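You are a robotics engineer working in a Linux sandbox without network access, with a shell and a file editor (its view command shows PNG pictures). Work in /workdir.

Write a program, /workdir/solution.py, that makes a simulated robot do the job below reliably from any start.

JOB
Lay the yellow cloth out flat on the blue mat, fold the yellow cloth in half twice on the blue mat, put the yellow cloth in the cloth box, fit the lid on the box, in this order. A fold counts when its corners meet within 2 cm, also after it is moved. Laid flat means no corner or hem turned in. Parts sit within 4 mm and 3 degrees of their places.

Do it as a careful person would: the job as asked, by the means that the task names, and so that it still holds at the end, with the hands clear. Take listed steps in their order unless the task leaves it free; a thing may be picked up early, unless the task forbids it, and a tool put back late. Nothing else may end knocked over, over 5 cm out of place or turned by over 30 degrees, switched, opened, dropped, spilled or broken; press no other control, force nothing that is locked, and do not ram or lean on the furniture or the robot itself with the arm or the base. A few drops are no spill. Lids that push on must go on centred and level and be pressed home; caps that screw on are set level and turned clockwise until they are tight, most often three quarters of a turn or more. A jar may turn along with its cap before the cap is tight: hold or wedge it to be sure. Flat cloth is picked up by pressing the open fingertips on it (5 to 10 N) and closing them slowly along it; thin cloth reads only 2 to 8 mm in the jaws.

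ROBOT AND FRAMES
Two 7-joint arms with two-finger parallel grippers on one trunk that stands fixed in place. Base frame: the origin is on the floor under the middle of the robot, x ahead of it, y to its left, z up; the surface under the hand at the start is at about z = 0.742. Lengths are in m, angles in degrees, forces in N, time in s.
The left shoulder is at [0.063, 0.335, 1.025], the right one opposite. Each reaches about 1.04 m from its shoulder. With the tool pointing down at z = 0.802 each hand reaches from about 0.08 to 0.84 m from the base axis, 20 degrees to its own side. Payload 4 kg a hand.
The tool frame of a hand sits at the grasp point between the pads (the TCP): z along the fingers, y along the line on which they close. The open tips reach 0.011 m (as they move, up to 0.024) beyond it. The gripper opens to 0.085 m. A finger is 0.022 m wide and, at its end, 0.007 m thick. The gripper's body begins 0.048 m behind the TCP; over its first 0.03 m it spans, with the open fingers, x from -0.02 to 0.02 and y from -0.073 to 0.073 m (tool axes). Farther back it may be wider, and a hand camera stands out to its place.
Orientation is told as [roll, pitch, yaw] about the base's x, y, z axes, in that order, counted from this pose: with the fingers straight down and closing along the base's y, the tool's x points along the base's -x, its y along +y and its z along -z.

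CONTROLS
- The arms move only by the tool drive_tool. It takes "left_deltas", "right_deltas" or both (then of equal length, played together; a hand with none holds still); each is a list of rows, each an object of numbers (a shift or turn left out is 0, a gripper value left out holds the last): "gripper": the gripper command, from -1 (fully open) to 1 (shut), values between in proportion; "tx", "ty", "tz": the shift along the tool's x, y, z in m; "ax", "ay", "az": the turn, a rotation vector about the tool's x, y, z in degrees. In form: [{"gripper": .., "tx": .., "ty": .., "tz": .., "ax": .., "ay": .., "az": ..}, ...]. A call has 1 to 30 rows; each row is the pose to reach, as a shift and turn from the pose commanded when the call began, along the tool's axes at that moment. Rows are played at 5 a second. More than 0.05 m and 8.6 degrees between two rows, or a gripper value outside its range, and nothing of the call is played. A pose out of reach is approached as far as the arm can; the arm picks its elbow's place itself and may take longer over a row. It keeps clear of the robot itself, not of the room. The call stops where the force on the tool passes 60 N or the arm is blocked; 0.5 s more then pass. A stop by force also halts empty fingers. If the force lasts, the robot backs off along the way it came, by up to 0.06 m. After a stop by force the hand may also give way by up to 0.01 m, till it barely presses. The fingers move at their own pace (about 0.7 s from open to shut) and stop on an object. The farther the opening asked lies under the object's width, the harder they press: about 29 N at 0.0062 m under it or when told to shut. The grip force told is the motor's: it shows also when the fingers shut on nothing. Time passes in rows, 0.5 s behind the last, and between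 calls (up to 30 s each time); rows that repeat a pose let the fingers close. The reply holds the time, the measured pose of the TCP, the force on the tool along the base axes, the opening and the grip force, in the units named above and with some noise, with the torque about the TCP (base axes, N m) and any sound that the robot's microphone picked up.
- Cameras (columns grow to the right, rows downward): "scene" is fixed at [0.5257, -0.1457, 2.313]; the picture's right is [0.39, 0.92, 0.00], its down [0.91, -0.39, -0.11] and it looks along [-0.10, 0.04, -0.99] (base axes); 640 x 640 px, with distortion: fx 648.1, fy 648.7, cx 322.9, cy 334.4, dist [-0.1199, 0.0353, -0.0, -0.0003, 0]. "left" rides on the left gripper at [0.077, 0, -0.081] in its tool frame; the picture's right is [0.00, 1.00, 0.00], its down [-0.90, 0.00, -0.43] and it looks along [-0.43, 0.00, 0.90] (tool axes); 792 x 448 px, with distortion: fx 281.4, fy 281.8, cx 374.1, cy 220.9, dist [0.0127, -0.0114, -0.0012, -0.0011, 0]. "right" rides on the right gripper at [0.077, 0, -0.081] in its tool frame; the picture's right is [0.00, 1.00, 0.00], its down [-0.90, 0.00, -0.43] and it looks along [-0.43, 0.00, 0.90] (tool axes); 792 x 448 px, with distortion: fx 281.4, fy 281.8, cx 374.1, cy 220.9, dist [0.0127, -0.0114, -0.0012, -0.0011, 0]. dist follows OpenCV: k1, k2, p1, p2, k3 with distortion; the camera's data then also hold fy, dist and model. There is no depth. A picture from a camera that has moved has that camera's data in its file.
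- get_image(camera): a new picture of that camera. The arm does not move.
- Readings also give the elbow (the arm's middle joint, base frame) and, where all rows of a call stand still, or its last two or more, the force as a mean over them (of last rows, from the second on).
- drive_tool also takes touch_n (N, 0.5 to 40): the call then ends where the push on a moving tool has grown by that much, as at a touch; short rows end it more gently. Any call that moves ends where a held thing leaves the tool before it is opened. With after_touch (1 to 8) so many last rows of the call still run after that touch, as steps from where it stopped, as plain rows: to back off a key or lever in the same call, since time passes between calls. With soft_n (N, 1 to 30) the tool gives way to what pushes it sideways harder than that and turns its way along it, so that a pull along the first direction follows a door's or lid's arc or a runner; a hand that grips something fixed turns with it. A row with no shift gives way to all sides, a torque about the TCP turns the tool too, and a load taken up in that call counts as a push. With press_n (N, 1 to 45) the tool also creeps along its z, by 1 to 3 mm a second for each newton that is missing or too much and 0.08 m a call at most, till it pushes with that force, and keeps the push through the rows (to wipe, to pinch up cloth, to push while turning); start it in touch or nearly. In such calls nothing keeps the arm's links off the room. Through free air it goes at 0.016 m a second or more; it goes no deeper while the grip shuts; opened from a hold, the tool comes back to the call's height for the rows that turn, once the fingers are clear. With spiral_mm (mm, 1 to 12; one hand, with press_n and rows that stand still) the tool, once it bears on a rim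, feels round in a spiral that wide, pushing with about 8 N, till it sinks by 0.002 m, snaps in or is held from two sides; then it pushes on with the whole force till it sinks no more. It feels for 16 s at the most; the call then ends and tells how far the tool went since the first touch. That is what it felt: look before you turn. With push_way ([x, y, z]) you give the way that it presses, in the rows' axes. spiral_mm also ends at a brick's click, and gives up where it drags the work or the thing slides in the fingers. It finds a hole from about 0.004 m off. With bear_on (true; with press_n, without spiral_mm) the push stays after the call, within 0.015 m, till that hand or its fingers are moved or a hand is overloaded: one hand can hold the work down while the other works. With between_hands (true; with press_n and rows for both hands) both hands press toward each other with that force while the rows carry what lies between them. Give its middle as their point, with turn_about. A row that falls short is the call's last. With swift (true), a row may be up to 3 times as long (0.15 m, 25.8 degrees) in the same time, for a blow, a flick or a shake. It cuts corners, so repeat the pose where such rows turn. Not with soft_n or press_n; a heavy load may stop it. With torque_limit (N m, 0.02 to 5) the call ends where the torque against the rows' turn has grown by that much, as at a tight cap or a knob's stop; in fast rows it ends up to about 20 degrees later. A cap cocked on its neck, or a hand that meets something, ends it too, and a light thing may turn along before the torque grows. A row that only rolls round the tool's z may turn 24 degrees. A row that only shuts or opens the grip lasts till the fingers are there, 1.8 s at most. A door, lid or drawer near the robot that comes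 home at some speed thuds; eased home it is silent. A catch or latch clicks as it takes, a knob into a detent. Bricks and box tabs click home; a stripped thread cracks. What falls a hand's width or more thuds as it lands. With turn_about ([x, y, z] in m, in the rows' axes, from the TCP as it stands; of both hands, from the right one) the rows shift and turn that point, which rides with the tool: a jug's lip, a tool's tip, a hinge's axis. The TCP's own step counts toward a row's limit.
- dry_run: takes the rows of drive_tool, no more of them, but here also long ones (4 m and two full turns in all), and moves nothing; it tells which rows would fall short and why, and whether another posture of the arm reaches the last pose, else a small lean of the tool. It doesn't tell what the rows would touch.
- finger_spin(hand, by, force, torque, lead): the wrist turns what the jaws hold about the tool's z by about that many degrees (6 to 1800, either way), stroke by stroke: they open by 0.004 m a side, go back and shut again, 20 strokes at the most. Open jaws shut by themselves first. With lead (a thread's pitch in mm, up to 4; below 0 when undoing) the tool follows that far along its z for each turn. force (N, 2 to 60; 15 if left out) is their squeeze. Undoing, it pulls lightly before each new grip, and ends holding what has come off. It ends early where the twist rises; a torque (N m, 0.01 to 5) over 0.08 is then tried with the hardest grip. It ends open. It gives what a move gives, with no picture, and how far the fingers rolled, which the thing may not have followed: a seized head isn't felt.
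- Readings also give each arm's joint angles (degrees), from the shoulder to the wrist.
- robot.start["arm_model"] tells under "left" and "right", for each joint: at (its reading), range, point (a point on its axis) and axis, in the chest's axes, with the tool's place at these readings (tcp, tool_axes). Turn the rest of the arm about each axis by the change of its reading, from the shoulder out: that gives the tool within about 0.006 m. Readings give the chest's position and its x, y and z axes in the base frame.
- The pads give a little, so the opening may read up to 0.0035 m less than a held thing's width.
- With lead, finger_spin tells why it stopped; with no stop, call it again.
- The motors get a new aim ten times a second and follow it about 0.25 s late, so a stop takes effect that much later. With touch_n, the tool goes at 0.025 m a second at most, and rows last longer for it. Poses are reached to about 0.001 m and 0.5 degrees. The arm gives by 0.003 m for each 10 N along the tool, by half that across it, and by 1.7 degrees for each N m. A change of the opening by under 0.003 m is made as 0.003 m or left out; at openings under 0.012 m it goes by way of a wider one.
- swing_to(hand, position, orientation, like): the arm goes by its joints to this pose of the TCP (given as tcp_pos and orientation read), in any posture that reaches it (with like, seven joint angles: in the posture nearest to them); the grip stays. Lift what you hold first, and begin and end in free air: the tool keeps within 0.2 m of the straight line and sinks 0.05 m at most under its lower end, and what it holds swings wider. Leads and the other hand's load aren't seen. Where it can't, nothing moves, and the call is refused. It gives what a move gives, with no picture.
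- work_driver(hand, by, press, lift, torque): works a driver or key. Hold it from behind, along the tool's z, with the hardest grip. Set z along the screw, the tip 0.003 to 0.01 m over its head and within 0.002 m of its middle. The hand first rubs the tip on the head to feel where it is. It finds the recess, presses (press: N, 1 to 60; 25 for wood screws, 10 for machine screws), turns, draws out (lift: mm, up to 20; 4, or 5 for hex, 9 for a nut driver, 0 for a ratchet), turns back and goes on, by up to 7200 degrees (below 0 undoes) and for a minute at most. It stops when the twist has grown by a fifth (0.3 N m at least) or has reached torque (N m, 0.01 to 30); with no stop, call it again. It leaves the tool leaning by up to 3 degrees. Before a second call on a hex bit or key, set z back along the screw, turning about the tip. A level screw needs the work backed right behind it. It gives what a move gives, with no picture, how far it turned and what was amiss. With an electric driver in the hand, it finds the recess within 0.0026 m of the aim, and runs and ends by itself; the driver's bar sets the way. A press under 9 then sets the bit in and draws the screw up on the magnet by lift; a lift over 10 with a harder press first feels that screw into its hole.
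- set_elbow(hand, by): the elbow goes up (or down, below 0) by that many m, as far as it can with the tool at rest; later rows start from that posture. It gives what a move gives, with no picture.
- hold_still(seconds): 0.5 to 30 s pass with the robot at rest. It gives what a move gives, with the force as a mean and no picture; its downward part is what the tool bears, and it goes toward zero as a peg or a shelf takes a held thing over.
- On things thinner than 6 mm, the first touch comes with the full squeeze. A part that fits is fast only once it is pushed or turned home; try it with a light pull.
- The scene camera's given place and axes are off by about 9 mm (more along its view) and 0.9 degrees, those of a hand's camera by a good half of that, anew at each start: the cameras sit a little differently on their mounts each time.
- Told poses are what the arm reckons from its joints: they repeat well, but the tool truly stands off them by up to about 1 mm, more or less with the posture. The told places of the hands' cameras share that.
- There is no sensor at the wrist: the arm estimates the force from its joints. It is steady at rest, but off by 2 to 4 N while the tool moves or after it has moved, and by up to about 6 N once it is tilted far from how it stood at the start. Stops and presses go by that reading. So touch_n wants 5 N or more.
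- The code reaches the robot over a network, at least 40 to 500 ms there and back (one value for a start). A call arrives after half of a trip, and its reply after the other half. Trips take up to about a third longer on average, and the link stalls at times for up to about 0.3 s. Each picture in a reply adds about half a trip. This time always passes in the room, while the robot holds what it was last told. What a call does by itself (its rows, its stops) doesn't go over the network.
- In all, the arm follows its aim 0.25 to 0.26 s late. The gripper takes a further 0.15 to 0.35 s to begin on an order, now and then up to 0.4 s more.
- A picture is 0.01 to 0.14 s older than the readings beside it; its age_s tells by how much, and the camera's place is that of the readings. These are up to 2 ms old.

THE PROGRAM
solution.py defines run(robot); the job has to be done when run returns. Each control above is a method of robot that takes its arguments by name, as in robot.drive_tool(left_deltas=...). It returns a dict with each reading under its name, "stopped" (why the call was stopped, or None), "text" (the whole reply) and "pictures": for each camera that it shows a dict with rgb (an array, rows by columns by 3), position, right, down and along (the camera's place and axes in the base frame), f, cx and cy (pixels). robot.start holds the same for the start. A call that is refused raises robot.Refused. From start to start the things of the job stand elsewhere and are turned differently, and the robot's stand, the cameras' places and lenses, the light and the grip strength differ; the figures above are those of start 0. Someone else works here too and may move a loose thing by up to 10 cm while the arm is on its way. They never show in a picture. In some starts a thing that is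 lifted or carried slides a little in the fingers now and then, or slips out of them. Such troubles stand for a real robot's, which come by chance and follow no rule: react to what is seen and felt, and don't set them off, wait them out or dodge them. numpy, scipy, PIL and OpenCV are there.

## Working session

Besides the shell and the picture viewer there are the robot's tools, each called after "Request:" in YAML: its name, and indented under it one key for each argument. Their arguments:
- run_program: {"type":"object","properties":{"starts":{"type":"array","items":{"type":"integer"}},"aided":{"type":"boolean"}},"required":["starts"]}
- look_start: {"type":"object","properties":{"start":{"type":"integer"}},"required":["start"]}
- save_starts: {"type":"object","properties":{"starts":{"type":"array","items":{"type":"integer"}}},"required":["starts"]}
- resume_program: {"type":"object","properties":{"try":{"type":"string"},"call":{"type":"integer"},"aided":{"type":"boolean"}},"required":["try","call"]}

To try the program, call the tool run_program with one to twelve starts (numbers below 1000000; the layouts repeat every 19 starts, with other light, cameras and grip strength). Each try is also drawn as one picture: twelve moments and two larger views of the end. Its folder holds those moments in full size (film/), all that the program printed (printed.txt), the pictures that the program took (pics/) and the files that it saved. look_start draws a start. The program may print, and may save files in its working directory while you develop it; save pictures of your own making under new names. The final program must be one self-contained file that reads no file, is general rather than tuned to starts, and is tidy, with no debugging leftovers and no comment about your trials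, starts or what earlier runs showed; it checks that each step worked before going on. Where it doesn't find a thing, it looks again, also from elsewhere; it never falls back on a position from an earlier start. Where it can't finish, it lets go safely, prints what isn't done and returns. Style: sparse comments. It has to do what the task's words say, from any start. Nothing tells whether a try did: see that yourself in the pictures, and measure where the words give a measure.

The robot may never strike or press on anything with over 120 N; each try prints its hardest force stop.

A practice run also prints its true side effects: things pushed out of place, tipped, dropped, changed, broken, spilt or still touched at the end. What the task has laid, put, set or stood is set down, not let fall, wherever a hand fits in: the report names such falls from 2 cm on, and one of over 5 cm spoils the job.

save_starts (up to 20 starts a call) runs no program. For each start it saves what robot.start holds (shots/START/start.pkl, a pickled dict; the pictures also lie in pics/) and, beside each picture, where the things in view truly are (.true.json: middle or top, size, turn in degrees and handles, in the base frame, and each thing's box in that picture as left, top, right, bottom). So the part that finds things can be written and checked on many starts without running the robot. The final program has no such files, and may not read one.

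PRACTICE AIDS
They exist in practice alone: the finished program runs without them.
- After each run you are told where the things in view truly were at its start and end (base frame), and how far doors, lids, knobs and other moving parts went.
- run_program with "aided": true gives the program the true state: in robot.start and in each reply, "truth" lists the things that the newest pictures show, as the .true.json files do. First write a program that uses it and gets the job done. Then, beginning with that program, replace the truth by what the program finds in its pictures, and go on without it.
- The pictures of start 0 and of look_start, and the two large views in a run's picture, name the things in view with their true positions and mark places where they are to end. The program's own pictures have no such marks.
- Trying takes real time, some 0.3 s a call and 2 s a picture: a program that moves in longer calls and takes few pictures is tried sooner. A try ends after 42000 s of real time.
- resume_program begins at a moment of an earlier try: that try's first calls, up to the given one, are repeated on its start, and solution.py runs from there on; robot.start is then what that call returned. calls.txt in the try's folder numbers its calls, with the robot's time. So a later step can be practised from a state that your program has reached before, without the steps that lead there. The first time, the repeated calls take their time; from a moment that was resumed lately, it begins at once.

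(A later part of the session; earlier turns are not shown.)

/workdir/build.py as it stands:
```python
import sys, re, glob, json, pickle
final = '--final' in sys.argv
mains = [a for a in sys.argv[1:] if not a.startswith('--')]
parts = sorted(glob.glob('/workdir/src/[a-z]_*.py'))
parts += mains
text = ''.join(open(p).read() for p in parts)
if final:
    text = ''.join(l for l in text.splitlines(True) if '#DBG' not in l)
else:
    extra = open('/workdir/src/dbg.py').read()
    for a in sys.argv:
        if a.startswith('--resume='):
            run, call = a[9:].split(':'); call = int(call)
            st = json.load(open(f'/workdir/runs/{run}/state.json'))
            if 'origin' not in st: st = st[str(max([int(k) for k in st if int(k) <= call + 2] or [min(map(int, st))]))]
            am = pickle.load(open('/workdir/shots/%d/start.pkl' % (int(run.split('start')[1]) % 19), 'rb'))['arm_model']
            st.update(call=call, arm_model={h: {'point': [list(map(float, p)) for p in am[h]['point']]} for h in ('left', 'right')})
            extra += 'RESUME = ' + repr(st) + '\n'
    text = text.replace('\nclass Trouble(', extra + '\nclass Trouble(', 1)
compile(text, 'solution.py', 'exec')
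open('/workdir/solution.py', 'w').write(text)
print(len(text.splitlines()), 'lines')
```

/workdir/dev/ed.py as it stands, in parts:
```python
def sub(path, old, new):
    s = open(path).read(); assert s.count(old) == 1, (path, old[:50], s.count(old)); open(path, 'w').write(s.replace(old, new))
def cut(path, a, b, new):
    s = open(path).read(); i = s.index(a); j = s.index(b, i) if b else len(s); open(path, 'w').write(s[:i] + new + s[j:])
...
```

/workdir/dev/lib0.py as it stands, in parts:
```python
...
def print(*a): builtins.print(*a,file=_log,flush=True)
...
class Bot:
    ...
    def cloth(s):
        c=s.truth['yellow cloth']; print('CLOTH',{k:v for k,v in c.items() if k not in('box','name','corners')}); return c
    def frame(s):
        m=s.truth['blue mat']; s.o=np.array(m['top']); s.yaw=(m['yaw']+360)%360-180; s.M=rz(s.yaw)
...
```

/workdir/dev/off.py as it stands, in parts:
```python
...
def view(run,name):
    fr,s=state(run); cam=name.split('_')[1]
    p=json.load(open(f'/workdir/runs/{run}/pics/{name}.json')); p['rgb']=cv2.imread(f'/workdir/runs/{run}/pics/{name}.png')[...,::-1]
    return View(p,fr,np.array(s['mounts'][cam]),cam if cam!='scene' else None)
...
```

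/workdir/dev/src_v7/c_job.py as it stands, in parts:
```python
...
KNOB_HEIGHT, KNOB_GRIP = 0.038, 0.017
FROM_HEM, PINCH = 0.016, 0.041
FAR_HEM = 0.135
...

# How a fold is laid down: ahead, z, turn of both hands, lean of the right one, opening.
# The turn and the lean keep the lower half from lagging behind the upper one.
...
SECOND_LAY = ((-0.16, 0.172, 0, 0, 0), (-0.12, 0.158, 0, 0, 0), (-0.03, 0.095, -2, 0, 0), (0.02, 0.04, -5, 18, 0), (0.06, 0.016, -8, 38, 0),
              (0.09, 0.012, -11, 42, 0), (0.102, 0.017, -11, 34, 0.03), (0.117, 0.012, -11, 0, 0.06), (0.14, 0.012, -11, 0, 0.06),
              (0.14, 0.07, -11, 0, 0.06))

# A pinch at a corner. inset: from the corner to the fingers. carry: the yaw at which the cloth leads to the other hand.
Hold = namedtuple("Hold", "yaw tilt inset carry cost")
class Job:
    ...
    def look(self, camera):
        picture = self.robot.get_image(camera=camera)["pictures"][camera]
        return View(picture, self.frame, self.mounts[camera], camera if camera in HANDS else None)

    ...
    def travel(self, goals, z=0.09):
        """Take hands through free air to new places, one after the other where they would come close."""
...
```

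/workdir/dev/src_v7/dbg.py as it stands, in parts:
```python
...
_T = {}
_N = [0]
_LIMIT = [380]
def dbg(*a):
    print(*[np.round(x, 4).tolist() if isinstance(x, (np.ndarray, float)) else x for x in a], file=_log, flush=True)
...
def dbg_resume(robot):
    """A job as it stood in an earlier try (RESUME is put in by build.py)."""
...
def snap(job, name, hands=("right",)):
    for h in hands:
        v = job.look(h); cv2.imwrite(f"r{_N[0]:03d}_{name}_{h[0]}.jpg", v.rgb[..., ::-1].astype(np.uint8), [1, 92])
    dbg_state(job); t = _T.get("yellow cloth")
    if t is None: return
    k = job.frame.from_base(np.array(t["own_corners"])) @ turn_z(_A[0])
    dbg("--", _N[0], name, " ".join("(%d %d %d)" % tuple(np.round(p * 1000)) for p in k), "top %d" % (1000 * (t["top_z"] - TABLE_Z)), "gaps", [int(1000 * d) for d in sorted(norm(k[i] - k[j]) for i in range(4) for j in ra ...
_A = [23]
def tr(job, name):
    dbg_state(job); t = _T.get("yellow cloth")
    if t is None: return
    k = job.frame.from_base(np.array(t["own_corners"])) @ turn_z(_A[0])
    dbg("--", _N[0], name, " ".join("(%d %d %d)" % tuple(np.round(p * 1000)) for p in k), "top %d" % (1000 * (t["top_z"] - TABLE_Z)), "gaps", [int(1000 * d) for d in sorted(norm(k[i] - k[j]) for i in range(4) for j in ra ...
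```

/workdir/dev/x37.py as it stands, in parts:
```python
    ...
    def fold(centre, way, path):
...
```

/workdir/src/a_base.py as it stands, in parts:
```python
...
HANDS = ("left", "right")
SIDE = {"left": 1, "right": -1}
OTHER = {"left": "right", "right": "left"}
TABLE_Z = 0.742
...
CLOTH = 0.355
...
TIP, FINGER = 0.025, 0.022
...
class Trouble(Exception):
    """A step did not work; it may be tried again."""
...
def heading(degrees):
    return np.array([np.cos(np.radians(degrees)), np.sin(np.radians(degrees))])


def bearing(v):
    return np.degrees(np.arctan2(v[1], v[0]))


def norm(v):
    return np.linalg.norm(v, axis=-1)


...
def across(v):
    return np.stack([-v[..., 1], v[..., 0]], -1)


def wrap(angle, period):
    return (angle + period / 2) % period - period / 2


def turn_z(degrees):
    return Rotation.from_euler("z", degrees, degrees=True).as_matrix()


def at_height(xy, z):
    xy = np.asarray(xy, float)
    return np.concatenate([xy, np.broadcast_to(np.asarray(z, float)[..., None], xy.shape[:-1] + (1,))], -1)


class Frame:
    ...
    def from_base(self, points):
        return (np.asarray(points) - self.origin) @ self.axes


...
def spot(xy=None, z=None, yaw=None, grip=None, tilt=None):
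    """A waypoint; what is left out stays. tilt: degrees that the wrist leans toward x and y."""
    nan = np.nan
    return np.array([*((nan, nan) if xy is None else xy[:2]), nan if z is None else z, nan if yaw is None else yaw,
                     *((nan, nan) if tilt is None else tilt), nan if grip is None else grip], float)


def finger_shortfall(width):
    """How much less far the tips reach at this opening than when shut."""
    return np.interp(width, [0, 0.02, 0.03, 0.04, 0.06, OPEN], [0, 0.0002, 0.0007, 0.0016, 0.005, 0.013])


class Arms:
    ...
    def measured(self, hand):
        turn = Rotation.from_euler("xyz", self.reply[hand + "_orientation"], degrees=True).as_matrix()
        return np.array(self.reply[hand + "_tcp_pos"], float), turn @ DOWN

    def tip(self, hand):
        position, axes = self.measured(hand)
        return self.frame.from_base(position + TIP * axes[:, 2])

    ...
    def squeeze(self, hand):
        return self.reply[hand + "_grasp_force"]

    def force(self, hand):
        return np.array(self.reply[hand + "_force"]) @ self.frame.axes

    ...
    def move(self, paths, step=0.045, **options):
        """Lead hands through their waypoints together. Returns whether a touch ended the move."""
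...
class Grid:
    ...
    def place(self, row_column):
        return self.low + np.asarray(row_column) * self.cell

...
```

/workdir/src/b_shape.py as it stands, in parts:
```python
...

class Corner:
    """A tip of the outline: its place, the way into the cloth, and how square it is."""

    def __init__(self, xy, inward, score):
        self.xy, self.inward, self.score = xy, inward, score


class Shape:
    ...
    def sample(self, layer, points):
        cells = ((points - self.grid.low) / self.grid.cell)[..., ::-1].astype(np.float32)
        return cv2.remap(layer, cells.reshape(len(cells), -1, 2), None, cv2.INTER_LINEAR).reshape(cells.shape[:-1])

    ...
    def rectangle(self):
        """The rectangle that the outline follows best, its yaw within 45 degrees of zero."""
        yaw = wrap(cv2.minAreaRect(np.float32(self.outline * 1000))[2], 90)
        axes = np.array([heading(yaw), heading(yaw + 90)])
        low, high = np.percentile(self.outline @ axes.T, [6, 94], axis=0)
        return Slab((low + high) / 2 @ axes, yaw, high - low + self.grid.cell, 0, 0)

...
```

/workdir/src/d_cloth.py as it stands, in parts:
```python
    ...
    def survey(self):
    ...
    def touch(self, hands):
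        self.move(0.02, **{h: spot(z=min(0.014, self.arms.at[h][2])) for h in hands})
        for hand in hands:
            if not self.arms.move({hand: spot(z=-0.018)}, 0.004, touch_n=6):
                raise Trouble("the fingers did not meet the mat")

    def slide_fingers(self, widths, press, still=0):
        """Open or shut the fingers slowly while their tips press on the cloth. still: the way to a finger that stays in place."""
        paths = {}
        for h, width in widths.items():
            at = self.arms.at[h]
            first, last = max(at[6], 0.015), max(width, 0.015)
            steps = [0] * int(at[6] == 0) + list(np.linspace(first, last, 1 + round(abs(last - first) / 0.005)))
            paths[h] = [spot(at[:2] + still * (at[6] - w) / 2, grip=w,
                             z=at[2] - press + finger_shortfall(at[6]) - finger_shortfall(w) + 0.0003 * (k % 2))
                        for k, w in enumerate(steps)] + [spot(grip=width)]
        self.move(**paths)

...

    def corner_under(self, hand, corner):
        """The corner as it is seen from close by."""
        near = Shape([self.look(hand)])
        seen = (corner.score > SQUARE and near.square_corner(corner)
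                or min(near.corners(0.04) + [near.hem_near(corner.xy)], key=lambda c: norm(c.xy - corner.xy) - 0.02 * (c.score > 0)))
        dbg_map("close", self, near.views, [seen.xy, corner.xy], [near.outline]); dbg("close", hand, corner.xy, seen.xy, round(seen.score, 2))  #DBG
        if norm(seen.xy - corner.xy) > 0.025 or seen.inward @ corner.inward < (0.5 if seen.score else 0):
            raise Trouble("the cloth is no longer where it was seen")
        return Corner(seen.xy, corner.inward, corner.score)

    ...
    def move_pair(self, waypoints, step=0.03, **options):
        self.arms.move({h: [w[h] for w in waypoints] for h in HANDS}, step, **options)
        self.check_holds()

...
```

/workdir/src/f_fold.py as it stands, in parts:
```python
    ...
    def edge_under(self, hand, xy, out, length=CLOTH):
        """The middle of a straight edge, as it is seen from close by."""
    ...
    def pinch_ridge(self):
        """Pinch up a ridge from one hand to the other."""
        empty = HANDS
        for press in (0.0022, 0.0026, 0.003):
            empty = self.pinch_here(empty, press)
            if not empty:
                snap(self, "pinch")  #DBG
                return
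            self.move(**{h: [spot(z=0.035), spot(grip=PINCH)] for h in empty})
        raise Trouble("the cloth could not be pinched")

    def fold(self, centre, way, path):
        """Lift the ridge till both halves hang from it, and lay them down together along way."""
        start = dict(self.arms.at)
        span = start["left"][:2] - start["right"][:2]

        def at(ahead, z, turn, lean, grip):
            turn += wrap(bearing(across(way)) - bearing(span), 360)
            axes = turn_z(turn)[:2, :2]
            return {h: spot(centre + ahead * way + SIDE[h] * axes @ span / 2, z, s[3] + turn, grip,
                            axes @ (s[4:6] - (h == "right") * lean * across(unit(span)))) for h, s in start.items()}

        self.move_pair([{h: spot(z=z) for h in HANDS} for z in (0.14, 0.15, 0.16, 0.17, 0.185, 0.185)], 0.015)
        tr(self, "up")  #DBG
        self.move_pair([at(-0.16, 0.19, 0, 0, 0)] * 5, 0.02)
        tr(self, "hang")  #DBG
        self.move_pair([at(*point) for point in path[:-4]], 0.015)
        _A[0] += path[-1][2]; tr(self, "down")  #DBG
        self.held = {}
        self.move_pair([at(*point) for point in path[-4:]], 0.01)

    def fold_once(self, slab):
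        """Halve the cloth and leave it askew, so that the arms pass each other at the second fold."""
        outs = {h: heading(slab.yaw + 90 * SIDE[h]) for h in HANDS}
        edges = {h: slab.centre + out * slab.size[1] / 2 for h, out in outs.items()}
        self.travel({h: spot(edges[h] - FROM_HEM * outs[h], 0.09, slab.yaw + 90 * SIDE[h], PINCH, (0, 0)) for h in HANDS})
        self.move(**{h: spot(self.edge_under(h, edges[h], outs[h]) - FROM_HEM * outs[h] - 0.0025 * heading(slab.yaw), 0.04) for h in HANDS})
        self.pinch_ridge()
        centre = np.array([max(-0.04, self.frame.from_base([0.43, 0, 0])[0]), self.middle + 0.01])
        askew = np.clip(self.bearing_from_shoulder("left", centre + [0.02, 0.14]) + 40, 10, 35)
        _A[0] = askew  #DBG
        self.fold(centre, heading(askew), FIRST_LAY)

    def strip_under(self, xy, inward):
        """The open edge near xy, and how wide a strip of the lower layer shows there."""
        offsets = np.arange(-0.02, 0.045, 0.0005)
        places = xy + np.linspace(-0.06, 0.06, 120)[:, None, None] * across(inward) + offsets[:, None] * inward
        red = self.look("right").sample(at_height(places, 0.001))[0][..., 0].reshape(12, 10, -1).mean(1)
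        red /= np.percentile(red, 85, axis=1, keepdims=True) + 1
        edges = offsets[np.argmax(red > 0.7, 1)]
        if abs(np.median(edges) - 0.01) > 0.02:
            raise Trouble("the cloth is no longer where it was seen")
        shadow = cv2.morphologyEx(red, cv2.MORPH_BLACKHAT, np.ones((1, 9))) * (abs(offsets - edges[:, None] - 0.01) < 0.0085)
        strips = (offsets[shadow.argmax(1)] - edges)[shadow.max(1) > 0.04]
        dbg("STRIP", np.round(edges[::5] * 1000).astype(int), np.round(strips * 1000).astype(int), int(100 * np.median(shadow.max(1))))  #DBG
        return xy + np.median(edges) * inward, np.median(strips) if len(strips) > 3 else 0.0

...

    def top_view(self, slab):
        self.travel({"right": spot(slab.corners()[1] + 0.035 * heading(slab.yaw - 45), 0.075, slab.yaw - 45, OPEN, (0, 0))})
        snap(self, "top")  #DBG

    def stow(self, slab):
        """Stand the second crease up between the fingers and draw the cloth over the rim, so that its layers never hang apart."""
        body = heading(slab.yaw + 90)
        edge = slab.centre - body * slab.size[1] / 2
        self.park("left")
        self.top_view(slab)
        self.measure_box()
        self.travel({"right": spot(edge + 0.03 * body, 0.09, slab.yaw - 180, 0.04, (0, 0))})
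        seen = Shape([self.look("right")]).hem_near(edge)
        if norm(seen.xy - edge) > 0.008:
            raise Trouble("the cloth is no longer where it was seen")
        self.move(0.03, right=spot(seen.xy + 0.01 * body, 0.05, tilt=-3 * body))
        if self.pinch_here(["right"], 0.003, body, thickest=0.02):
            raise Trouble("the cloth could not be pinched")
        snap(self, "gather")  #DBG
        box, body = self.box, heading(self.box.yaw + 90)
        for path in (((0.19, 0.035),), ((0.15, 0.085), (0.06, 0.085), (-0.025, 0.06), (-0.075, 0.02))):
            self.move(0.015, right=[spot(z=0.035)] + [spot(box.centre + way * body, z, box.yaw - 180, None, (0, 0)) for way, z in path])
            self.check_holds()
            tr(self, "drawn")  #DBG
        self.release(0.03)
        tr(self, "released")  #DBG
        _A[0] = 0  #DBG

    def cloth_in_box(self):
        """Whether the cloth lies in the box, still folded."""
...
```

```bash
cd /workdir && cp -r src /tmp/src_077 && cat dev/ed.py && cat > /tmp/e.py <<'EOF'
import sys; sys.path.insert(0,'dev')
from ed import *
cut(D,'    def slide_fingers(','    def corner_under(','''    def slide_fingers(self, widths, press, still=0, relief=0.0):
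        """Open or shut the fingers slowly while their tips press on the cloth.

        still: the way to a finger that stays in place. relief: how far the tips rise for the last of the stroke."""
        paths = {}
        for h, width in widths.items():
            at = self.arms.at[h]
            first, last = max(at[6], 0.015), max(width, 0.015)
            steps = [0] * int(at[6] == 0) + list(np.linspace(first, last, 1 + round(abs(last - first) / 0.005)))
            path = [spot(at[:2] + still * (at[6] - w) / 2, grip=w,
                         z=at[2] - press + finger_shortfall(at[6]) - finger_shortfall(w) + 0.0003 * (k % 2)) for k, w in enumerate(steps)]
            paths[h] = path + [spot(z=path[-1][2] + relief)] * (2 if relief else 0) + [spot(grip=width)]
        self.move(**paths)

    def pinch_here(self, hands, press, still=0, relief=0.0):
        """Press the open fingertips on the cloth, shut them and lift a little. Returns the hands that got nothing."""
        arms = self.arms
        self.touch(hands)
        self.held.update({h: arms.at[h][3] for h in hands})
        with suppress(Slipped):
            self.slide_fingers(dict.fromkeys(hands, 0), press, still, relief)
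        dbg("SHUT", *[f"{h[0]}:{arms.width(h) * 1000:.1f}/{arms.squeeze(h):.0f}" for h in hands])  #DBG
        lift = [spot(z=0.015, grip=0), spot()]
        paths = {h: lift for h in hands}
        anew = {h: [spot(z=arms.at[h][2] + 0.001), spot(grip=0.014), spot(), spot(grip=0), spot(), *lift] for h in hands}
        for _ in range(3):
            with suppress(Slipped):
                self.move(0.01, **paths)
            dbg("GRIP", _, *[f"{h[0]}:{arms.width(h) * 1000:.1f}/{arms.squeeze(h):.0f}" for h in paths])  #DBG
            paths = {h: anew[h] for h in hands if arms.width(h) > 0.0007 and (arms.squeeze(h) < 8 or arms.width(h) > 0.006)}
            if not paths:
                break
        empty = [h for h in hands if arms.width(h) < 0.0007]
        if empty: dbg("MISS", empty)  #DBG
        for h in empty:
            del self.held[h]
        return empty

''')
cut(F,'    def strip_under(','    def top_view(','''    def strips_under(self, xy, inward):
        """The open edge near xy, and how wide a strip of the lower layer shows in its right, middle and left part."""
        edges, depths, shadow = hem_shadows(self.look("right"), xy - 0.15 * across(inward), xy + 0.15 * across(inward), inward, 0.001)
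        if abs(np.median(edges) - 0.01) > 0.02:
            raise Trouble("the cloth is no longer where it was seen")
        shadow = shadow * (depths < 0.0225)
        strips = depths[np.arange(len(depths)), shadow.argmax(1)] * (shadow.max(1) > 0.04)
        dbg("STRIP", np.round(edges[::14] * 1000).astype(int), np.round(np.median(strips.reshape(3, -1), 1) * 1000, 1), "".join("%x" % min(15, round(s * 1000)) if s else "." for s in strips))  #DBG
        return xy + np.median(edges) * inward, np.median(strips.reshape(3, -1), 1)

    def draw_back(self, hem, out, strokes):
        """Hands pin the crease with one finger and draw the upper layer toward it with the other."""
        self.travel({h: spot(hem + 0.133 * out + 0.11 * SIDE[h] * across(out), 0.05, bearing(out) + 90 * SIDE[h], 0.055, (0, 0)) for h in HANDS}, 0.05)
        self.touch(HANDS)
        dbg("STROKES", {h[0]: round(float(s) * 1000, 1) for h, s in strokes.items()})  #DBG
        self.slide_fingers({h: 0.055 - stroke for h, stroke in strokes.items()}, 0.0025, out)

    def bare_strip(self, hem, out):
        """Draw the upper layer back till an even strip of the lower one shows. Returns the open edge and the strip's width."""
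        for attempt in range(8):
            self.travel({"right": spot(hem + 0.02 * out, 0.05, bearing(out), PINCH, -14 * out), "left": spot()}, 0.05)
            hem, (right, middle, left) = self.strips_under(hem, out)
            tr(self, "drag")  #DBG
            if middle > STRIP - 0.0012 and (abs(left - right) < 0.0035 or max(left, right) > STRIP + 0.004):
                return hem, middle
            wanted = max(STRIP, left, right)
            lack = {h: wanted - strip if strip or attempt else 0.012 for h, strip in zip(HANDS, (left, right))}
            self.draw_back(hem, out, {h: max(s, 0.0032) if s > min(0.0011, lack[OTHER[h]] - 0.0001) else 0.0 for h, s in lack.items()})
        raise Trouble("the lower layer does not show")

    def fold_again(self, slab):
        """Fold across the first crease. At the open edge a strip of the lower layer is bared and pinched; the upper layer rides on it."""
        out = heading(slab.yaw)
        _A[0] = slab.yaw  #DBG
        hem, strip = self.bare_strip(slab.centre - out * slab.size[0] / 2, out)
        crease, depth = hem + CLOTH / 2 * out, np.clip(strip - 0.0035, 0.004, 0.006)
        self.travel({"left": spot(crease - FROM_HEM * out, 0.08, slab.yaw + 180, PINCH, 4 * out)}, 0.05)
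        hem, crease = self.edge_under("right", hem, -out), self.edge_under("left", crease, out)
        self.move(0.025, left=spot(crease - FROM_HEM * out, 0.025), right=spot(hem + (depth - FINGER / 2) * out, 0.016, tilt=2 * out))
        self.pinch_ridge()
        self.move(0.015, left=spot(self.arms.at["left"][:2] - (strip - depth) * out, 0.06), right=spot(z=0.06))
        self.fold((hem + crease) / 2 - 0.01 * (out + across(out)), -across(out), SECOND_LAY)

''')
sub(F,'empty = self.pinch_here(empty, press)','empty = self.pinch_here(empty, press, relief=RELIEF)')
sub(F,' - 0.0025 * heading(slab.yaw), 0.04)',', 0.04)')
sub(F,'slab.yaw - 180, 0.04, (0, 0))})','slab.yaw - 180, 0.046, (0, 0))})')
sub(F,'seen.xy + 0.01 * body','seen.xy + 0.013 * body')
sub(F,'0.003, body, thickest=0.02)','0.003, body, RELIEF)')
sub(C,'FROM_HEM, PINCH = 0.016, 0.041','FROM_HEM, PINCH, RELIEF, STRIP = 0.016, 0.041, 0.004, 0.008')
sub(B,'''class Corner:''','''def hem_shadows(view, start, end, inward, z):
    """For each centimetre along an edge of the cloth: how far inward of this line the edge lies,
    a row of depths inward of the edge, and how much of a hem's thin shadow shows at each."""
    offsets, count = np.arange(-0.02, 0.06, 0.0005), round(norm(end - start) / 0.01)
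    places = np.linspace(start, end, 10 * count)[:, None] + offsets[:, None] * inward
    red = view.sample(at_height(places, z))[0][..., 0].reshape(count, 10, -1).mean(1)
    red /= np.percentile(red, 85, axis=1, keepdims=True) + 1
    edges = offsets[np.argmax(red > 0.7, 1)]
    depths = offsets - edges[:, None]
    return edges, depths, cv2.morphologyEx(red, cv2.MORPH_BLACKHAT, np.ones((1, 9))) * (depths > 0.0015)


class Corner:''')
EOF
python3 /tmp/e.py && sed -n 1,30p src/b_shape.py
```

```text
def sub(path, old, new):
    s = open(path).read(); assert s.count(old) == 1, (path, old[:50], s.count(old)); open(path, 'w').write(s.replace(old, new))
def cut(path, a, b, new):
    s = open(path).read(); i = s.index(a); j = s.index(b, i) if b else len(s); open(path, 'w').write(s[:i] + new + s[j:])
A, B, C, D, E, F, G, Z = ('/workdir/src/' + n + '.py' for n in 'a_base b_shape c_job d_cloth e_spread f_fold g_lid z_run'.split())


SQUARE, HEM = 0.68, 0.6


def is_yellow(rgb):
    return yellowness(rgb) > 0.08


def hem_shadows(view, start, end, inward, z):
    """For each centimetre along an edge of the cloth: how far inward of this line the edge lies,
    a row of depths inward of the edge, and how much of a hem's thin shadow shows at each."""
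    offsets, count = np.arange(-0.02, 0.06, 0.0005), round(norm(end - start) / 0.01)
    places = np.linspace(start, end, 10 * count)[:, None] + offsets[:, None] * inward
    red = view.sample(at_height(places, z))[0][..., 0].reshape(count, 10, -1).mean(1)
    red /= np.percentile(red, 85, axis=1, keepdims=True) + 1
    edges = offsets[np.argmax(red > 0.7, 1)]
    depths = offsets - edges[:, None]
    return edges, depths, cv2.morphologyEx(red, cv2.MORPH_BLACKHAT, np.ones((1, 9))) * (depths > 0.0015)


class Corner:
    """A tip of the outline: its place, the way into the cloth, and how square it is."""

    def __init__(self, xy, inward, score):
        self.xy, self.inward, self.score = xy, inward, score


class Shape:
    """The cloth's outline on the mat."""
```

```bash
cd /workdir && cat > /tmp/e.py <<'EOF'
import sys; sys.path.insert(0,'dev')
from ed import *
cut(C,'# How a fold is laid down','# A pinch at a corner','''# How the hands lay a fold down: ahead and z. They drag it till its lowest layer has no slack.
FIRST_LAY = ((-0.16, 0.17), (-0.12, 0.148), (-0.03, 0.08), (0.02, 0.035), (0.065, 0.012))
SECOND_LAY = ((-0.165, 0.17), (-0.105, 0.157), (-0.005, 0.1), (0.055, 0.06), (0.09, 0.028), (0.11, 0.012))

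''')
cut(F,'    def fold(self','    def fold_once','''    def fold(self, centre, way, path):
        """Lift the ridge till both halves hang from it, and lay them down together along way."""
        start = dict(self.arms.at)
        span = start["left"][:2] - start["right"][:2]
        turn = wrap(bearing(across(way)) - bearing(span), 360)
        axes = turn_z(turn)[:2, :2]

        def at(ahead, z, grip=0):
            return {h: spot(centre + ahead * way + SIDE[h] * axes @ span / 2, z, s[3] + turn, grip, axes @ s[4:6]) for h, s in start.items()}

        self.move_pair([{h: spot(z=z) for h in HANDS} for z in (0.14, 0.15, 0.16, 0.17, 0.185, 0.185)], 0.015)
        tr(self, "up")  #DBG
        self.move_pair([at(path[0][0], 0.19)] * 5, 0.02)
        tr(self, "hang")  #DBG
        self.move_pair([at(*point) for point in path], 0.015)
        tr(self, "down")  #DBG
        self.held = {}
        end, z = path[-1]
        self.move_pair([at(end + 0.012, z, 0.03), at(end + 0.027, z, 0.06), at(end + 0.05, z, 0.06), at(end + 0.05, 0.07, 0.06)], 0.01)

''')
EOF
python3 /tmp/e.py && cat > dev/x39.py <<'EOF'

def run(robot):
    job = self = dbg_resume(robot); arms = job.arms; _LIMIT[0] = _N[0] + 120
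    try:
        for h in HANDS: arms.at[h][3] = wrap(arms.at[h][3], 360)
        self.fold_again(self.survey().rectangle())
        self.stow(self.survey().rectangle())
        self.cloth_in_box()
    except Exception:
        dbg(_tb.format_exc()); print(_tb.format_exc()[-60:])
EOF
python3 build.py dev/x39.py --resume=064_start10:123
```

```text
1589 lines
```

Request:
resume_program:
  try: "064_start10"
  call: 123
  aided: true

```text
start 10: the program ran to its end; ended at 339 s after 59 calls; force stops 0; side effects: viewport cloth is still touched; picture: runs/078_start10/film.png
truly, at the start (base frame, m): yellow cloth middle [0.454, 0.008, 0.759], its own corners [[0.424, 0.048, 0.742], [0.358, -0.033, 0.751], [0.498, -0.059, 0.747], [0.517, 0.138, 0.746]], 31% lying open; blue mat top [0.461, -0.048, 0.742], turned -176.0 degrees; cloth box top [0.436, -0.394, 0.746], turned -86.0 degrees; box lid middle [0.404, 0.31, 0.761], turned -125.0 degrees; cloth box middle [0.436, -0.394, 0.764], turned -86.0 degrees
truly, at the end (base frame, m): yellow cloth middle [0.453, 0.009, 0.745], its own corners [[0.361, 0.177, 0.743], [0.379, -0.175, 0.743], [0.389, -0.173, 0.745], [0.368, 0.177, 0.744]], 47% lying open; blue mat top [0.461, -0.048, 0.742], turned -176.0 degrees; cloth box top [0.436, -0.394, 0.746], turned -86.0 degrees; box lid middle [0.354, 0.377, 0.761], turned -86.0 degrees; cloth box middle [0.436, -0.394, 0.764], turned -86.0 degrees; green gauge plug middle [0.922, -0.105, 0.749], turned 4.0 degrees; green gauge plug middle [0.965, -0.102, 0.749], turned 4.0 degrees
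ot show")
<run_path>.Trouble: the lower layer does not show
```

```bash
cd /workdir; grep -v "^    #\|TRUE" runs/078_start10/log.txt | cut -c1-170
```

```text
[126] survey cover 0.514 rect 0.184x0.357 yaw 10 misfit 0.006 corners [([0.091, -0.11], 143, 0.92), ([0.027, 0.24], -122, 0.92), ([-0.083, -0.14], 55, 0.89), ([-0.146, 0.
STRIP [6, 3, 5] [0.0, 0.0, 0.0] ..............................
-- 128 drag (-103 234 1) (-107 -124 1) (-110 -122 3) (-107 234 2) top 15 gaps [3, 4]
STROKES {'l': 12.0, 'r': 12.0}
LEAN 2
LEAN 4
LEAN 6
LEAN 2
STRIP [5, 8, 17] [6.0, 2.3, 0.0] 887766565544.33322............
-- 135 drag (-97 233 1) (-107 -123 1) (-100 -119 4) (-96 233 3) top 11 gaps [2, 8]
LEAN 2
LEAN 6
LEAN 4
LEAN 2
STROKES {'l': 8.0, 'r': 3.2}
LEAN 2
LEAN 4
LEAN 4
LEAN 2
STRIP [-3, 3, 16] [6.0, 3.0, 0.0] 898766666544443322............
-- 142 drag (-88 234 1) (-107 -120 1) (-99 -117 3) (-87 234 3) top 11 gaps [2, 8]
LEAN 2
LEAN 6
LEAN 4
LEAN 2
STROKES {'l': 8.0, 'r': 3.2}
LEAN 2
LEAN 4
LEAN 6
LEAN 2
STRIP [-6, 5, 22] [8.0, 4.0, 0.0] aaa9888776655554332...........
-- 149 drag (-77 238 1) (-107 -116 1) (-97 -115 3) (-76 237 3) top 12 gaps [2, 10]
LEAN 2
LEAN 6
LEAN 4
LEAN 2
STROKES {'l': 8.0, 'r': 0.0}
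LEAN 2
LEAN 4
LEAN 4
LEAN 2
STRIP [-10, 2, 23] [9.5, 4.8, 0.0] cccaa99887766655443...........
-- 156 drag (-72 237 1) (-107 -115 1) (-95 -114 3) (-70 237 3) top 13 gaps [2, 12]
LEAN 2
LEAN 6
LEAN 4
LEAN 2
STROKES {'l': 9.5, 'r': 0.0}
LEAN 2
LEAN 4
LEAN 4
LEAN 2
STRIP [-14, 3, 28] [9.3, 5.5, 0.0] dccba9988877666654432.........
-- 163 drag (-62 239 1) (-107 -112 1) (-96 -112 3) (-59 239 3) top 17 gaps [3, 11]
LEAN 2
LEAN 6
LEAN 4
LEAN 2
STROKES {'l': 9.3, 'r': 0.0}
LEAN 2
LEAN 4
LEAN 4
LEAN 2
STRIP [-17, 3, 33] [9.5, 5.3, 0.0] cbcba999877766655443..........
-- 170 drag (-55 240 1) (-109 -109 1) (-97 -110 3) (-51 240 2) top 17 gaps [4, 11]
LEAN 2
LEAN 6
LEAN 4
LEAN 2
STROKES {'l': 9.5, 'r': 0.0}
LEAN 2
LEAN 4
LEAN 4
LEAN 2
STRIP [-20, 3, 37] [9.0, 5.3, 0.0] cccba99977776665544332........
-- 177 drag (-47 242 1) (-109 -107 1) (-98 -107 3) (-43 242 2) top 17 gaps [4, 11]
LEAN 2
LEAN 6
LEAN 4
LEAN 2
STROKES {'l': 9.0, 'r': 0.0}
Traceback (most recent call last):
  File "solution.py", line 1585, in run
    self.fold_again(self.survey().rectangle())
    ~~~~~~~~~~~~~~~^^^^^^^^^^^^^^^^^^^^^^^^^^^
  File "solution.py", line 1326, in fold_again
    hem, strip = self.bare_strip(slab.centre - out * slab.size[0] / 2, out)
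                 ~~~~~~~~~~~~~~~^^^^^^^^^^^^^^^^^^^^^^^^^^^^^^^^^^^^^^^^^^^
  File "solution.py", line 1320, in bare_strip
    raise Trouble("the lower layer does not show")
<run_path>.Trouble: the lower layer does not show
```

```bash
cd /workdir && sed -n 1,48p runs/078_start10/log.txt | grep "#" | cut -c1-200; head -30 runs/078_start10/calls.txt | cut -c1-250; grep -n "^13[0-4]" runs/078_start10/calls.txt | cut -c1-400
```

```text
    #124 t=219.3 l [-0.0896, 0.1911, 0.3301] err 0.0005 yaw 0 F [0.7, -0.7, -0.7] w 0.0851 0.1 q [-23, 19, -76, 89, 18, 87, 123] 
    #124 t=219.3 r [-0.0888, -0.1087, 0.331] err 0.0016 yaw 0 F [0.2, 0.2, -0.8] w 0.0835 0.1 q [-20, 14, -61, 88, 12, 85, 142] 
    #127 t=222.2 r [-0.1016, 0.0354, 0.0489] err 0.0022 yaw 10 F [0.4, -0.1, -1.5] w 0.0408 0.0 q [28, 36, -35, 119, 59, 34, 87] 
    #127 t=222.2 l [-0.0899, 0.191, 0.33] err 0.0002 yaw 0 F [1.1, -0.8, -0.9] w 0.0851 0.1 q [-23, 19, -76, 89, 18, 87, 123] 
    #129 t=229.4 l [-0.0061, 0.1661, 0.0499] err 0.0009 yaw 100 F [1.1, -0.4, -1.1] w 0.0544 0.1 q [10, 39, -28, 105, 25, 43, 24] 
    #129 t=229.4 r [0.0348, -0.0512, 0.05] err 0.0005 yaw -80 F [1.5, 0.4, -0.9] w 0.0547 0.1 q [12, 43, -26, 93, 23, 49, 57] 
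    #130 t=230.3 l [-0.0065, 0.1663, 0.013] err 0.0016 yaw 100 F [1.2, 0.4, -1.5] w 0.0544 0.1 q [12, 42, -25, 106, 28, 38, 22] 
    #130 t=230.3 r [0.0346, -0.0513, 0.0138] err 0.0005 yaw -80 F [-0.3, -0.1, -1.2] w 0.0547 0.0 q [13, 47, -24, 94, 25, 44, 55] 
    #131 t=232.2 l [-0.0058, 0.1658, -0.0036] err 0.0144 yaw 100 F [0.8, 0.2, 0.8] w 0.0544 0.3 q [13, 44, -24, 107, 29, 35, 21] stopped in row 6 (left hand): the force on the tool changed by as much 
    #132 t=234.1 r [0.0352, -0.0516, -0.0033] err 0.0147 yaw -80 F [-0.3, 0.1, 1.1] w 0.0547 0.4 q [14, 49, -23, 95, 26, 42, 55] stopped in row 6 (right hand): the force on the tool changed by as much
    #133 t=236.0 l [-0.0008, 0.1669, -0.0018] err 0.0025 yaw 101 F [-0.5, -1.2, 4.5] w 0.0416 0.5 q [12, 44, -24, 106, 29, 36, 22] 
    #133 t=236.0 r [0.0406, -0.0499, -0.0013] err 0.0026 yaw -79 F [1.2, 1.3, 4.3] w 0.0429 1.2 q [14, 49, -23, 94, 26, 43, 55] 
    #134 t=239.8 r [-0.0971, 0.0374, 0.05] err 0.0006 yaw 10 F [1.4, -1.2, -0.9] w 0.0424 0.0 q [28, 36, -35, 119, 59, 34, 87] 
    #134 t=239.8 l [-0.001, 0.1677, 0.0505] err 0.0015 yaw 101 F [0.1, 1.0, -0.7] w 0.0416 0.1 q [10, 39, -28, 104, 25, 43, 25] 
    #136 t=243.8 l [0.0032, 0.1669, 0.0494] err 0.0008 yaw 100 F [1.4, -0.8, 0.2] w 0.0557 0.1 q [10, 39, -28, 104, 25, 43, 26] 
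    #136 t=243.8 r [0.0418, -0.0493, 0.05] err 0.0007 yaw -80 F [0.4, 0.9, 0.5] w 0.0544 0.1 q [12, 44, -26, 92, 23, 50, 57] 
    #137 t=244.7 l [0.0033, 0.1666, 0.0135] err 0.0009 yaw 100 F [1.2, -0.2, -0.1] w 0.0557 0.1 q [11, 43, -25, 105, 27, 38, 24] 
    #137 t=244.7 r [0.0417, -0.0492, 0.0135] err 0.0010 yaw -80 F [1.1, -0.8, -0.4] w 0.0544 0.0 q [13, 48, -24, 93, 25, 45, 56] 
    #138 t=246.6 l [0.0036, 0.1669, -0.004] err 0.0140 yaw 100 F [-0.1, -0.2, 1.0] w 0.0557 0.7 q [12, 45, -24, 106, 28, 36, 23] stopped in row 6 (left hand): the force on the tool changed by as much 
    #139 t=248.6 r [0.0426, -0.0493, -0.0035] err 0.0145 yaw -80 F [0.6, -0.0, 1.2] w 0.0544 0.8 q [14, 49, -23, 93, 26, 43, 55] stopped in row 7 (right hand): the force on the tool changed by as much
    #140 t=249.9 l [0.0073, 0.1669, -0.0023] err 0.0030 yaw 101 F [-1.6, -0.7, 5.0] w 0.0461 1.5 q [12, 45, -24, 105, 28, 36, 23] 
    #140 t=249.9 r [0.0432, -0.0489, -0.003] err 0.0024 yaw -80 F [0.1, -2.7, 4.2] w 0.0509 1.9 q [14, 49, -23, 93, 26, 43, 55] 
    #141 t=254.1 r [-0.0892, 0.0382, 0.0498] err 0.0008 yaw 10 F [1.6, -0.5, -2.7] w 0.0403 0.1 q [27, 36, -35, 118, 59, 35, 88] 
    #141 t=254.1 l [0.0073, 0.1679, 0.0508] err 0.0009 yaw 101 F [0.3, 0.2, -0.5] w 0.0456 0.1 q [9, 39, -28, 103, 24, 44, 26] 
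1 2.3 s drive_tool
2 4.7 s swing_to
3 7.1 s swing_to
4 7.2 s get_image
5 7.3 s get_image
6 8.7 s drive_tool
7 8.8 s get_image
8 8.9 s get_image
9 14.2 s drive_tool
10 14.2 s get_image
11 14.4 s get_image
12 17.0 s drive_tool
13 17.1 s get_image
14 17.2 s get_image
15 19.9 s drive_tool
16 20.0 s get_image
17 20.1 s get_image
18 22.5 s drive_tool
19 22.6 s get_image
20 22.8 s get_image
21 25.0 s drive_tool
22 27.4 s drive_tool
23 28.1 s drive_tool
24 28.2 s get_image
25 29.1 s drive_tool
26 29.1 s get_image
27 31.2 s drive_tool
28 33.0 s drive_tool
29 34.0 s drive_tool
30 34.0 s get_image
130:130 230.3 s drive_tool
131:131 232.2 s drive_tool
132:132 234.1 s drive_tool
133:133 236.0 s drive_tool
134:134 239.8 s drive_tool
```

```bash
cd /workdir && cat > dev/x40.py <<'EOF'

def run(robot):
    job = self = dbg_resume(robot); arms = job.arms; _LIMIT[0] = _N[0] + 120
    def info(name):
        o = []
        for h in HANDS:
            ax = self.frame.axes.T @ arms.measured(h)[1]
            y = ax[:, 1] * np.sign(ax[:2, 1] @ out)
            tq = np.array(arms.reply[h + "_wrist_torque"]) @ self.frame.axes
            o.append("%s pinup %.2f deg tq %.3f Fz %.1f Fx %.1f z %.1f w %.1f" % (h[0], np.degrees(y[2]), tq[:2] @ across(out), arms.force(h)[2], arms.force(h)[:2] @ out, arms.tip(h)[2] * 1000, arms.width(h) * 1000))
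        dbg("INFO", name, *o)
    try:
        for h in HANDS: arms.at[h][3] = wrap(arms.at[h][3], 360)
        slab = self.survey().rectangle(); _A[0] = slab.yaw; out = heading(slab.yaw); hem = slab.centre - out * slab.size[0] / 2
        for tilt, press, w in ((0, 0.0025, 0.055), (1.5, 0.0025, 0.055), (0, 0.005, 0.055)):
            self.travel({h: spot(hem + (0.1605 - w / 2) * out + 0.118 * SIDE[h] * across(out), 0.03, bearing(out) + 90 * SIDE[h], w, tilt * out) for h in HANDS}, 0.03)
            info("air")
            self.touch(HANDS); info("touch")
            self.move(**{h: [spot(z=arms.at[h][2] - press, tilt=tilt * out), spot(), spot()] for h in HANDS}); info("press")
            snap(self, "a", HANDS)
            self.slide_fingers({h: w - 0.008 for h in HANDS}, 0, out); info("slid")
            snap(self, "b", HANDS)
            self.move(**{h: spot(z=0.02) for h in HANDS})
            snap(self, "c", HANDS)
    except Exception:
        dbg(_tb.format_exc()); print(_tb.format_exc()[-60:])
EOF
python3 build.py dev/x40.py --resume=064_start10:123
```

```text
1605 lines
```

Request:
resume_program:
  try: "064_start10"
  call: 123
  aided: true

```text
start 10: the program ran to its end; ended at 258 s after 43 calls; force stops 0; side effects: none; picture: runs/079_start10/film.png
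truly, at the start (base frame, m): yellow cloth middle [0.454, 0.008, 0.759], its own corners [[0.424, 0.048, 0.742], [0.358, -0.033, 0.751], [0.498, -0.059, 0.747], [0.517, 0.138, 0.746]], 31% lying open; blue mat top [0.461, -0.048, 0.742], turned -176.0 degrees; cloth box top [0.436, -0.394, 0.746], turned -86.0 degrees; box lid middle [0.404, 0.31, 0.761], turned -125.0 degrees; cloth box middle [0.436, -0.394, 0.764], turned -86.0 degrees
truly, at the end (base frame, m): yellow cloth middle [0.434, 0.003, 0.743], its own corners [[0.312, 0.155, 0.743], [0.394, -0.19, 0.743], [0.397, -0.188, 0.745], [0.313, 0.156, 0.745]], 51% lying open; blue mat top [0.461, -0.048, 0.742], turned -176.0 degrees; cloth box top [0.436, -0.394, 0.746], turned -86.0 degrees; box lid middle [0.354, 0.377, 0.761], turned -86.0 degrees; cloth box middle [0.436, -0.394, 0.764], turned -86.0 degrees; green gauge plug middle [0.922, -0.105, 0.749], turned 4.0 degrees
```

```bash
cd /workdir; grep -v "^    #\|TRUE\|LEAN" runs/079_start10/log.txt | cut -c1-170; python3 - <<'EOF'
import cv2,glob,numpy as np
fs=sorted(glob.glob('/workdir/runs/079_start10/r*.jpg'))
L=[cv2.resize(cv2.imread(f)[120:448,170:590],None,fx=0.75,fy=0.75) for f in fs if f.endswith('_l.jpg')]
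R=[cv2.resize(cv2.imread(f)[120:448,170:590],None,fx=0.75,fy=0.75) for f in fs if f.endswith('_r.jpg')]
cv2.imwrite('/tmp/a.png',np.vstack([np.hstack(L[i:i+3]+R[i:i+3]) for i in range(0,len(L),3)]))
EOF
```

```text
[126] survey cover 0.514 rect 0.184x0.357 yaw 10 misfit 0.006 corners [([0.091, -0.11], 143, 0.92), ([0.027, 0.24], -122, 0.92), ([-0.083, -0.14], 55, 0.89), ([-0.146, 0.
INFO air l pinup -0.00 deg tq 0.022 Fz -0.2 Fx 1.2 z 29.9 w 54.4 r pinup -0.30 deg tq 0.182 Fz -0.6 Fx 0.5 z 29.1 w 55.2
INFO touch l pinup -0.00 deg tq -0.046 Fz 0.4 Fx 1.5 z -3.6 w 54.4 r pinup -0.30 deg tq 0.107 Fz 0.5 Fx 0.0 z -3.4 w 55.2
INFO press l pinup -0.00 deg tq 0.022 Fz 4.6 Fx 1.2 z -3.9 w 54.4 r pinup -0.20 deg tq 0.145 Fz 5.2 Fx -1.3 z -3.7 w 55.7
-- 133 a (-103 234 1) (-107 -124 1) (-110 -122 3) (-107 234 2) top 15 gaps [3, 4]
INFO slid l pinup -0.00 deg tq -0.184 Fz 6.4 Fx -1.2 z -2.1 w 44.8 r pinup 0.00 deg tq -0.058 Fz 6.7 Fx -3.4 z -1.9 w 46.1
-- 136 b (-101 233 1) (-103 -124 1) (-103 -122 4) (-100 234 3) top 15 gaps [2, 3]
-- 139 c (-101 233 1) (-103 -124 1) (-103 -122 4) (-101 233 3) top 6 gaps [2, 3]
INFO air l pinup -1.50 deg tq 0.068 Fz 0.3 Fx 1.6 z 30.8 w 55.7 r pinup -1.40 deg tq 0.281 Fz -0.7 Fx 1.4 z 30.1 w 55.7
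INFO touch l pinup -1.50 deg tq 0.020 Fz 0.5 Fx 1.5 z -3.1 w 55.7 r pinup -1.30 deg tq 0.085 Fz 1.5 Fx -0.5 z -3.0 w 55.7
INFO press l pinup -1.20 deg tq -0.085 Fz 4.0 Fx 1.0 z -3.7 w 55.7 r pinup -1.00 deg tq -0.041 Fz 5.0 Fx 0.3 z -3.5 w 56.0
-- 146 a (-101 233 1) (-103 -124 1) (-103 -122 4) (-101 233 3) top 7 gaps [2, 3]
INFO slid l pinup -1.30 deg tq -0.119 Fz 3.8 Fx 0.7 z -1.8 w 46.1 r pinup -1.20 deg tq 0.119 Fz 5.7 Fx 1.2 z -1.4 w 46.4
-- 149 b (-101 233 1) (-103 -124 1) (-103 -122 3) (-101 233 3) top 7 gaps [2, 2]
-- 152 c (-101 233 1) (-103 -124 1) (-103 -122 3) (-101 233 3) top 6 gaps [2, 2]
INFO air l pinup -0.20 deg tq -0.080 Fz -0.6 Fx 0.6 z 30.2 w 55.7 r pinup -0.30 deg tq 0.243 Fz -0.8 Fx 0.7 z 29.3 w 54.7
INFO touch l pinup -0.10 deg tq -0.095 Fz 0.3 Fx 0.8 z -3.7 w 54.7 r pinup -0.30 deg tq 0.340 Fz -0.8 Fx 0.7 z -3.5 w 54.7
INFO press l pinup -0.10 deg tq -0.010 Fz 10.0 Fx -0.2 z -4.2 w 55.7 r pinup -0.10 deg tq 0.356 Fz 6.7 Fx 0.7 z -3.9 w 55.7
-- 159 a (-101 233 1) (-103 -124 1) (-103 -122 3) (-100 234 3) top 7 gaps [2, 2]
INFO slid l pinup -0.00 deg tq 0.109 Fz 10.7 Fx -1.1 z -2.5 w 45.6 r pinup 0.00 deg tq 0.347 Fz 8.4 Fx -1.2 z -2.1 w 46.4
-- 162 b (-95 232 1) (-98 -123 1) (-94 -122 4) (-93 232 2) top 11 gaps [2, 4]
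-- 166 c (-95 232 1) (-99 -123 1) (-95 -121 3) (-94 233 3) top 7 gaps [2, 4]
```

View /tmp/a.png

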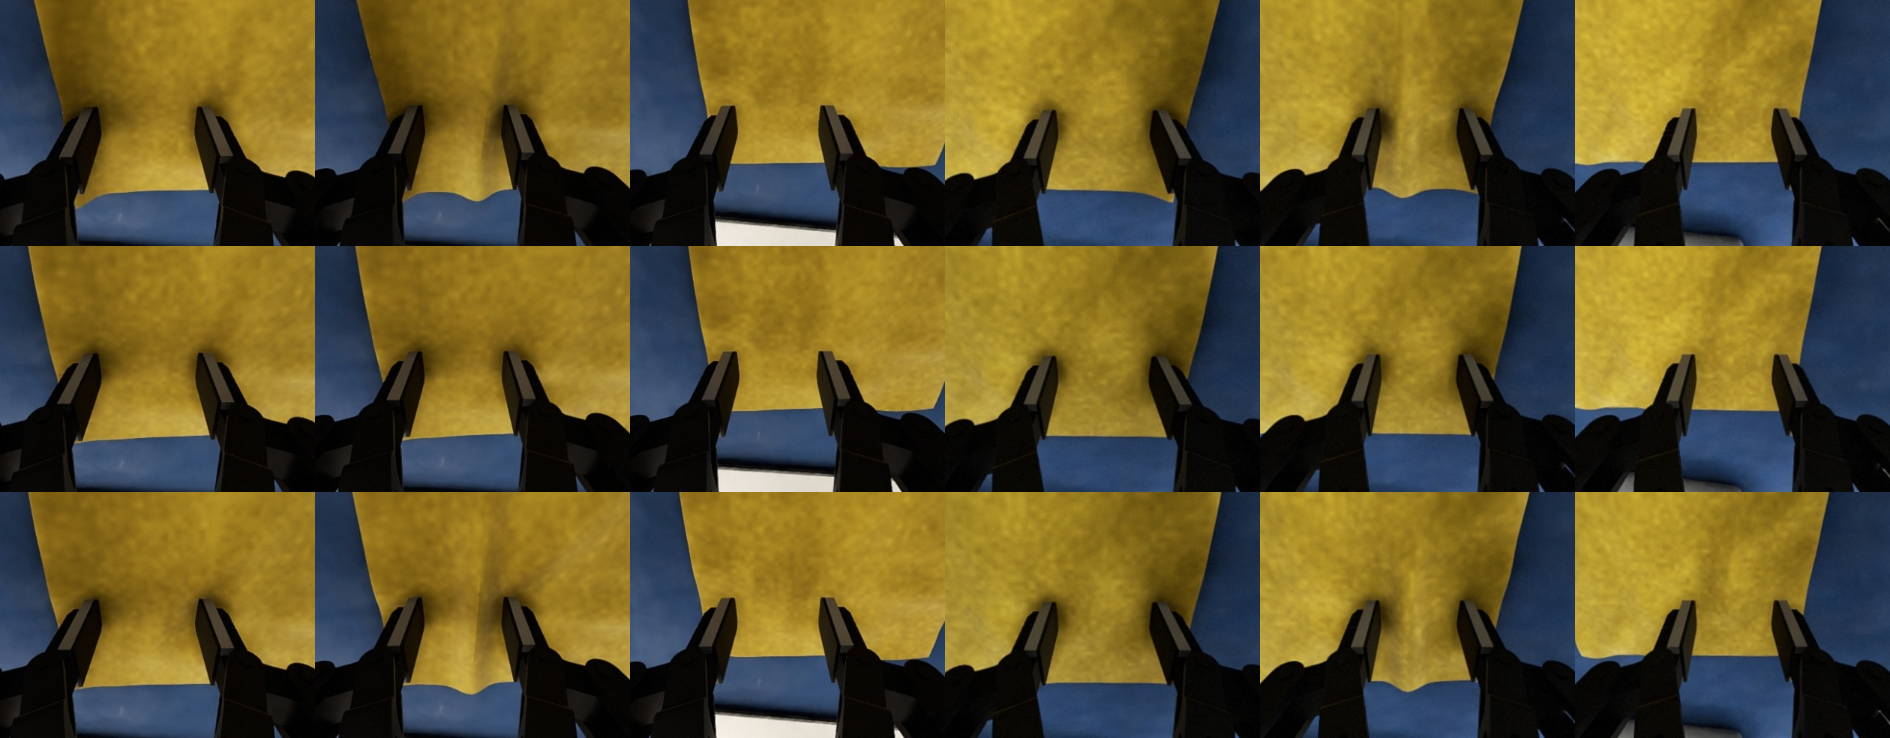

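```bash
cd /workdir && cat > dev/x41.py <<'EOF'

def run(robot):
    job = self = dbg_resume(robot); arms = job.arms; _LIMIT[0] = _N[0] + 120
    def st(name):
        self.look("right"); k = job.frame.from_base(np.array(_T["yellow cloth"]["own_corners"])) @ turn_z(_A[0]) * 1000
        dbg("ST", _N[0], name, "a %.0f b %.0f" % (k[2, 0] - k[1, 0], k[3, 0] - k[0, 0]), "La %.0f Lb %.0f" % (k[1, 0], k[0, 0]), "top %d" % (1000 * (_T["yellow cloth"]["top_z"] - TABLE_Z)))
        return k[:, 0].mean() / 1000
    try:
        for h in HANDS: arms.at[h][3] = wrap(arms.at[h][3], 360)
        slab = self.survey().rectangle(); _A[0] = slab.yaw; out = heading(slab.yaw); hem0 = slab.centre - out * slab.size[0] / 2
        x0 = x = st("start")
        for press, w, stroke in ((0.002, 0.036, 0.006), (0.002, 0.028, 0.005), (0.001, 0.036, 0.005), (0.002, 0.022, 0.005), (0.002, 0.036, 0.005), (0.002, 0.028, 0.005)):
            hem = hem0 + (x - x0) * out
            self.travel({h: spot(hem + (0.1605 - w / 2) * out + 0.118 * SIDE[h] * across(out), 0.014, bearing(out) + 90 * SIDE[h], w, (0, 0)) for h in HANDS}, 0.018)
            self.touch(HANDS)
            self.slide_fingers({h: w - stroke for h in HANDS}, press, out)
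            self.move(**{h: spot(z=0.018) for h in HANDS})
            x = st(str((press, w, stroke)))
    except Exception:
        dbg(_tb.format_exc()); print(_tb.format_exc()[-60:])
EOF
python3 build.py dev/x41.py --resume=064_start10:123
```

```text
1599 lines
```

Request:
resume_program:
  try: "064_start10"
  call: 123
  aided: true

```text
start 10: the program ran to its end; ended at 278 s after 46 calls; force stops 0; side effects: none; picture: runs/080_start10/film.png
truly, at the start (base frame, m): yellow cloth middle [0.454, 0.008, 0.759], its own corners [[0.424, 0.048, 0.742], [0.358, -0.033, 0.751], [0.498, -0.059, 0.747], [0.517, 0.138, 0.746]], 31% lying open; blue mat top [0.461, -0.048, 0.742], turned -176.0 degrees; cloth box top [0.436, -0.394, 0.746], turned -86.0 degrees; box lid middle [0.404, 0.31, 0.761], turned -125.0 degrees; cloth box middle [0.436, -0.394, 0.764], turned -86.0 degrees
truly, at the end (base frame, m): yellow cloth middle [0.44, 0.004, 0.744], its own corners [[0.315, 0.158, 0.743], [0.385, -0.19, 0.743], [0.411, -0.184, 0.745], [0.333, 0.162, 0.745]], 51% lying open; blue mat top [0.461, -0.048, 0.742], turned -176.0 degrees; cloth box top [0.436, -0.394, 0.746], turned -86.0 degrees; box lid middle [0.354, 0.377, 0.761], turned -86.0 degrees; cloth box middle [0.436, -0.394, 0.764], turned -86.0 degrees; green gauge plug middle [0.922, -0.105, 0.749], turned 4.0 degrees; green gauge plug middle [0.965, -0.102, 0.749], turned 4.0 degrees
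```

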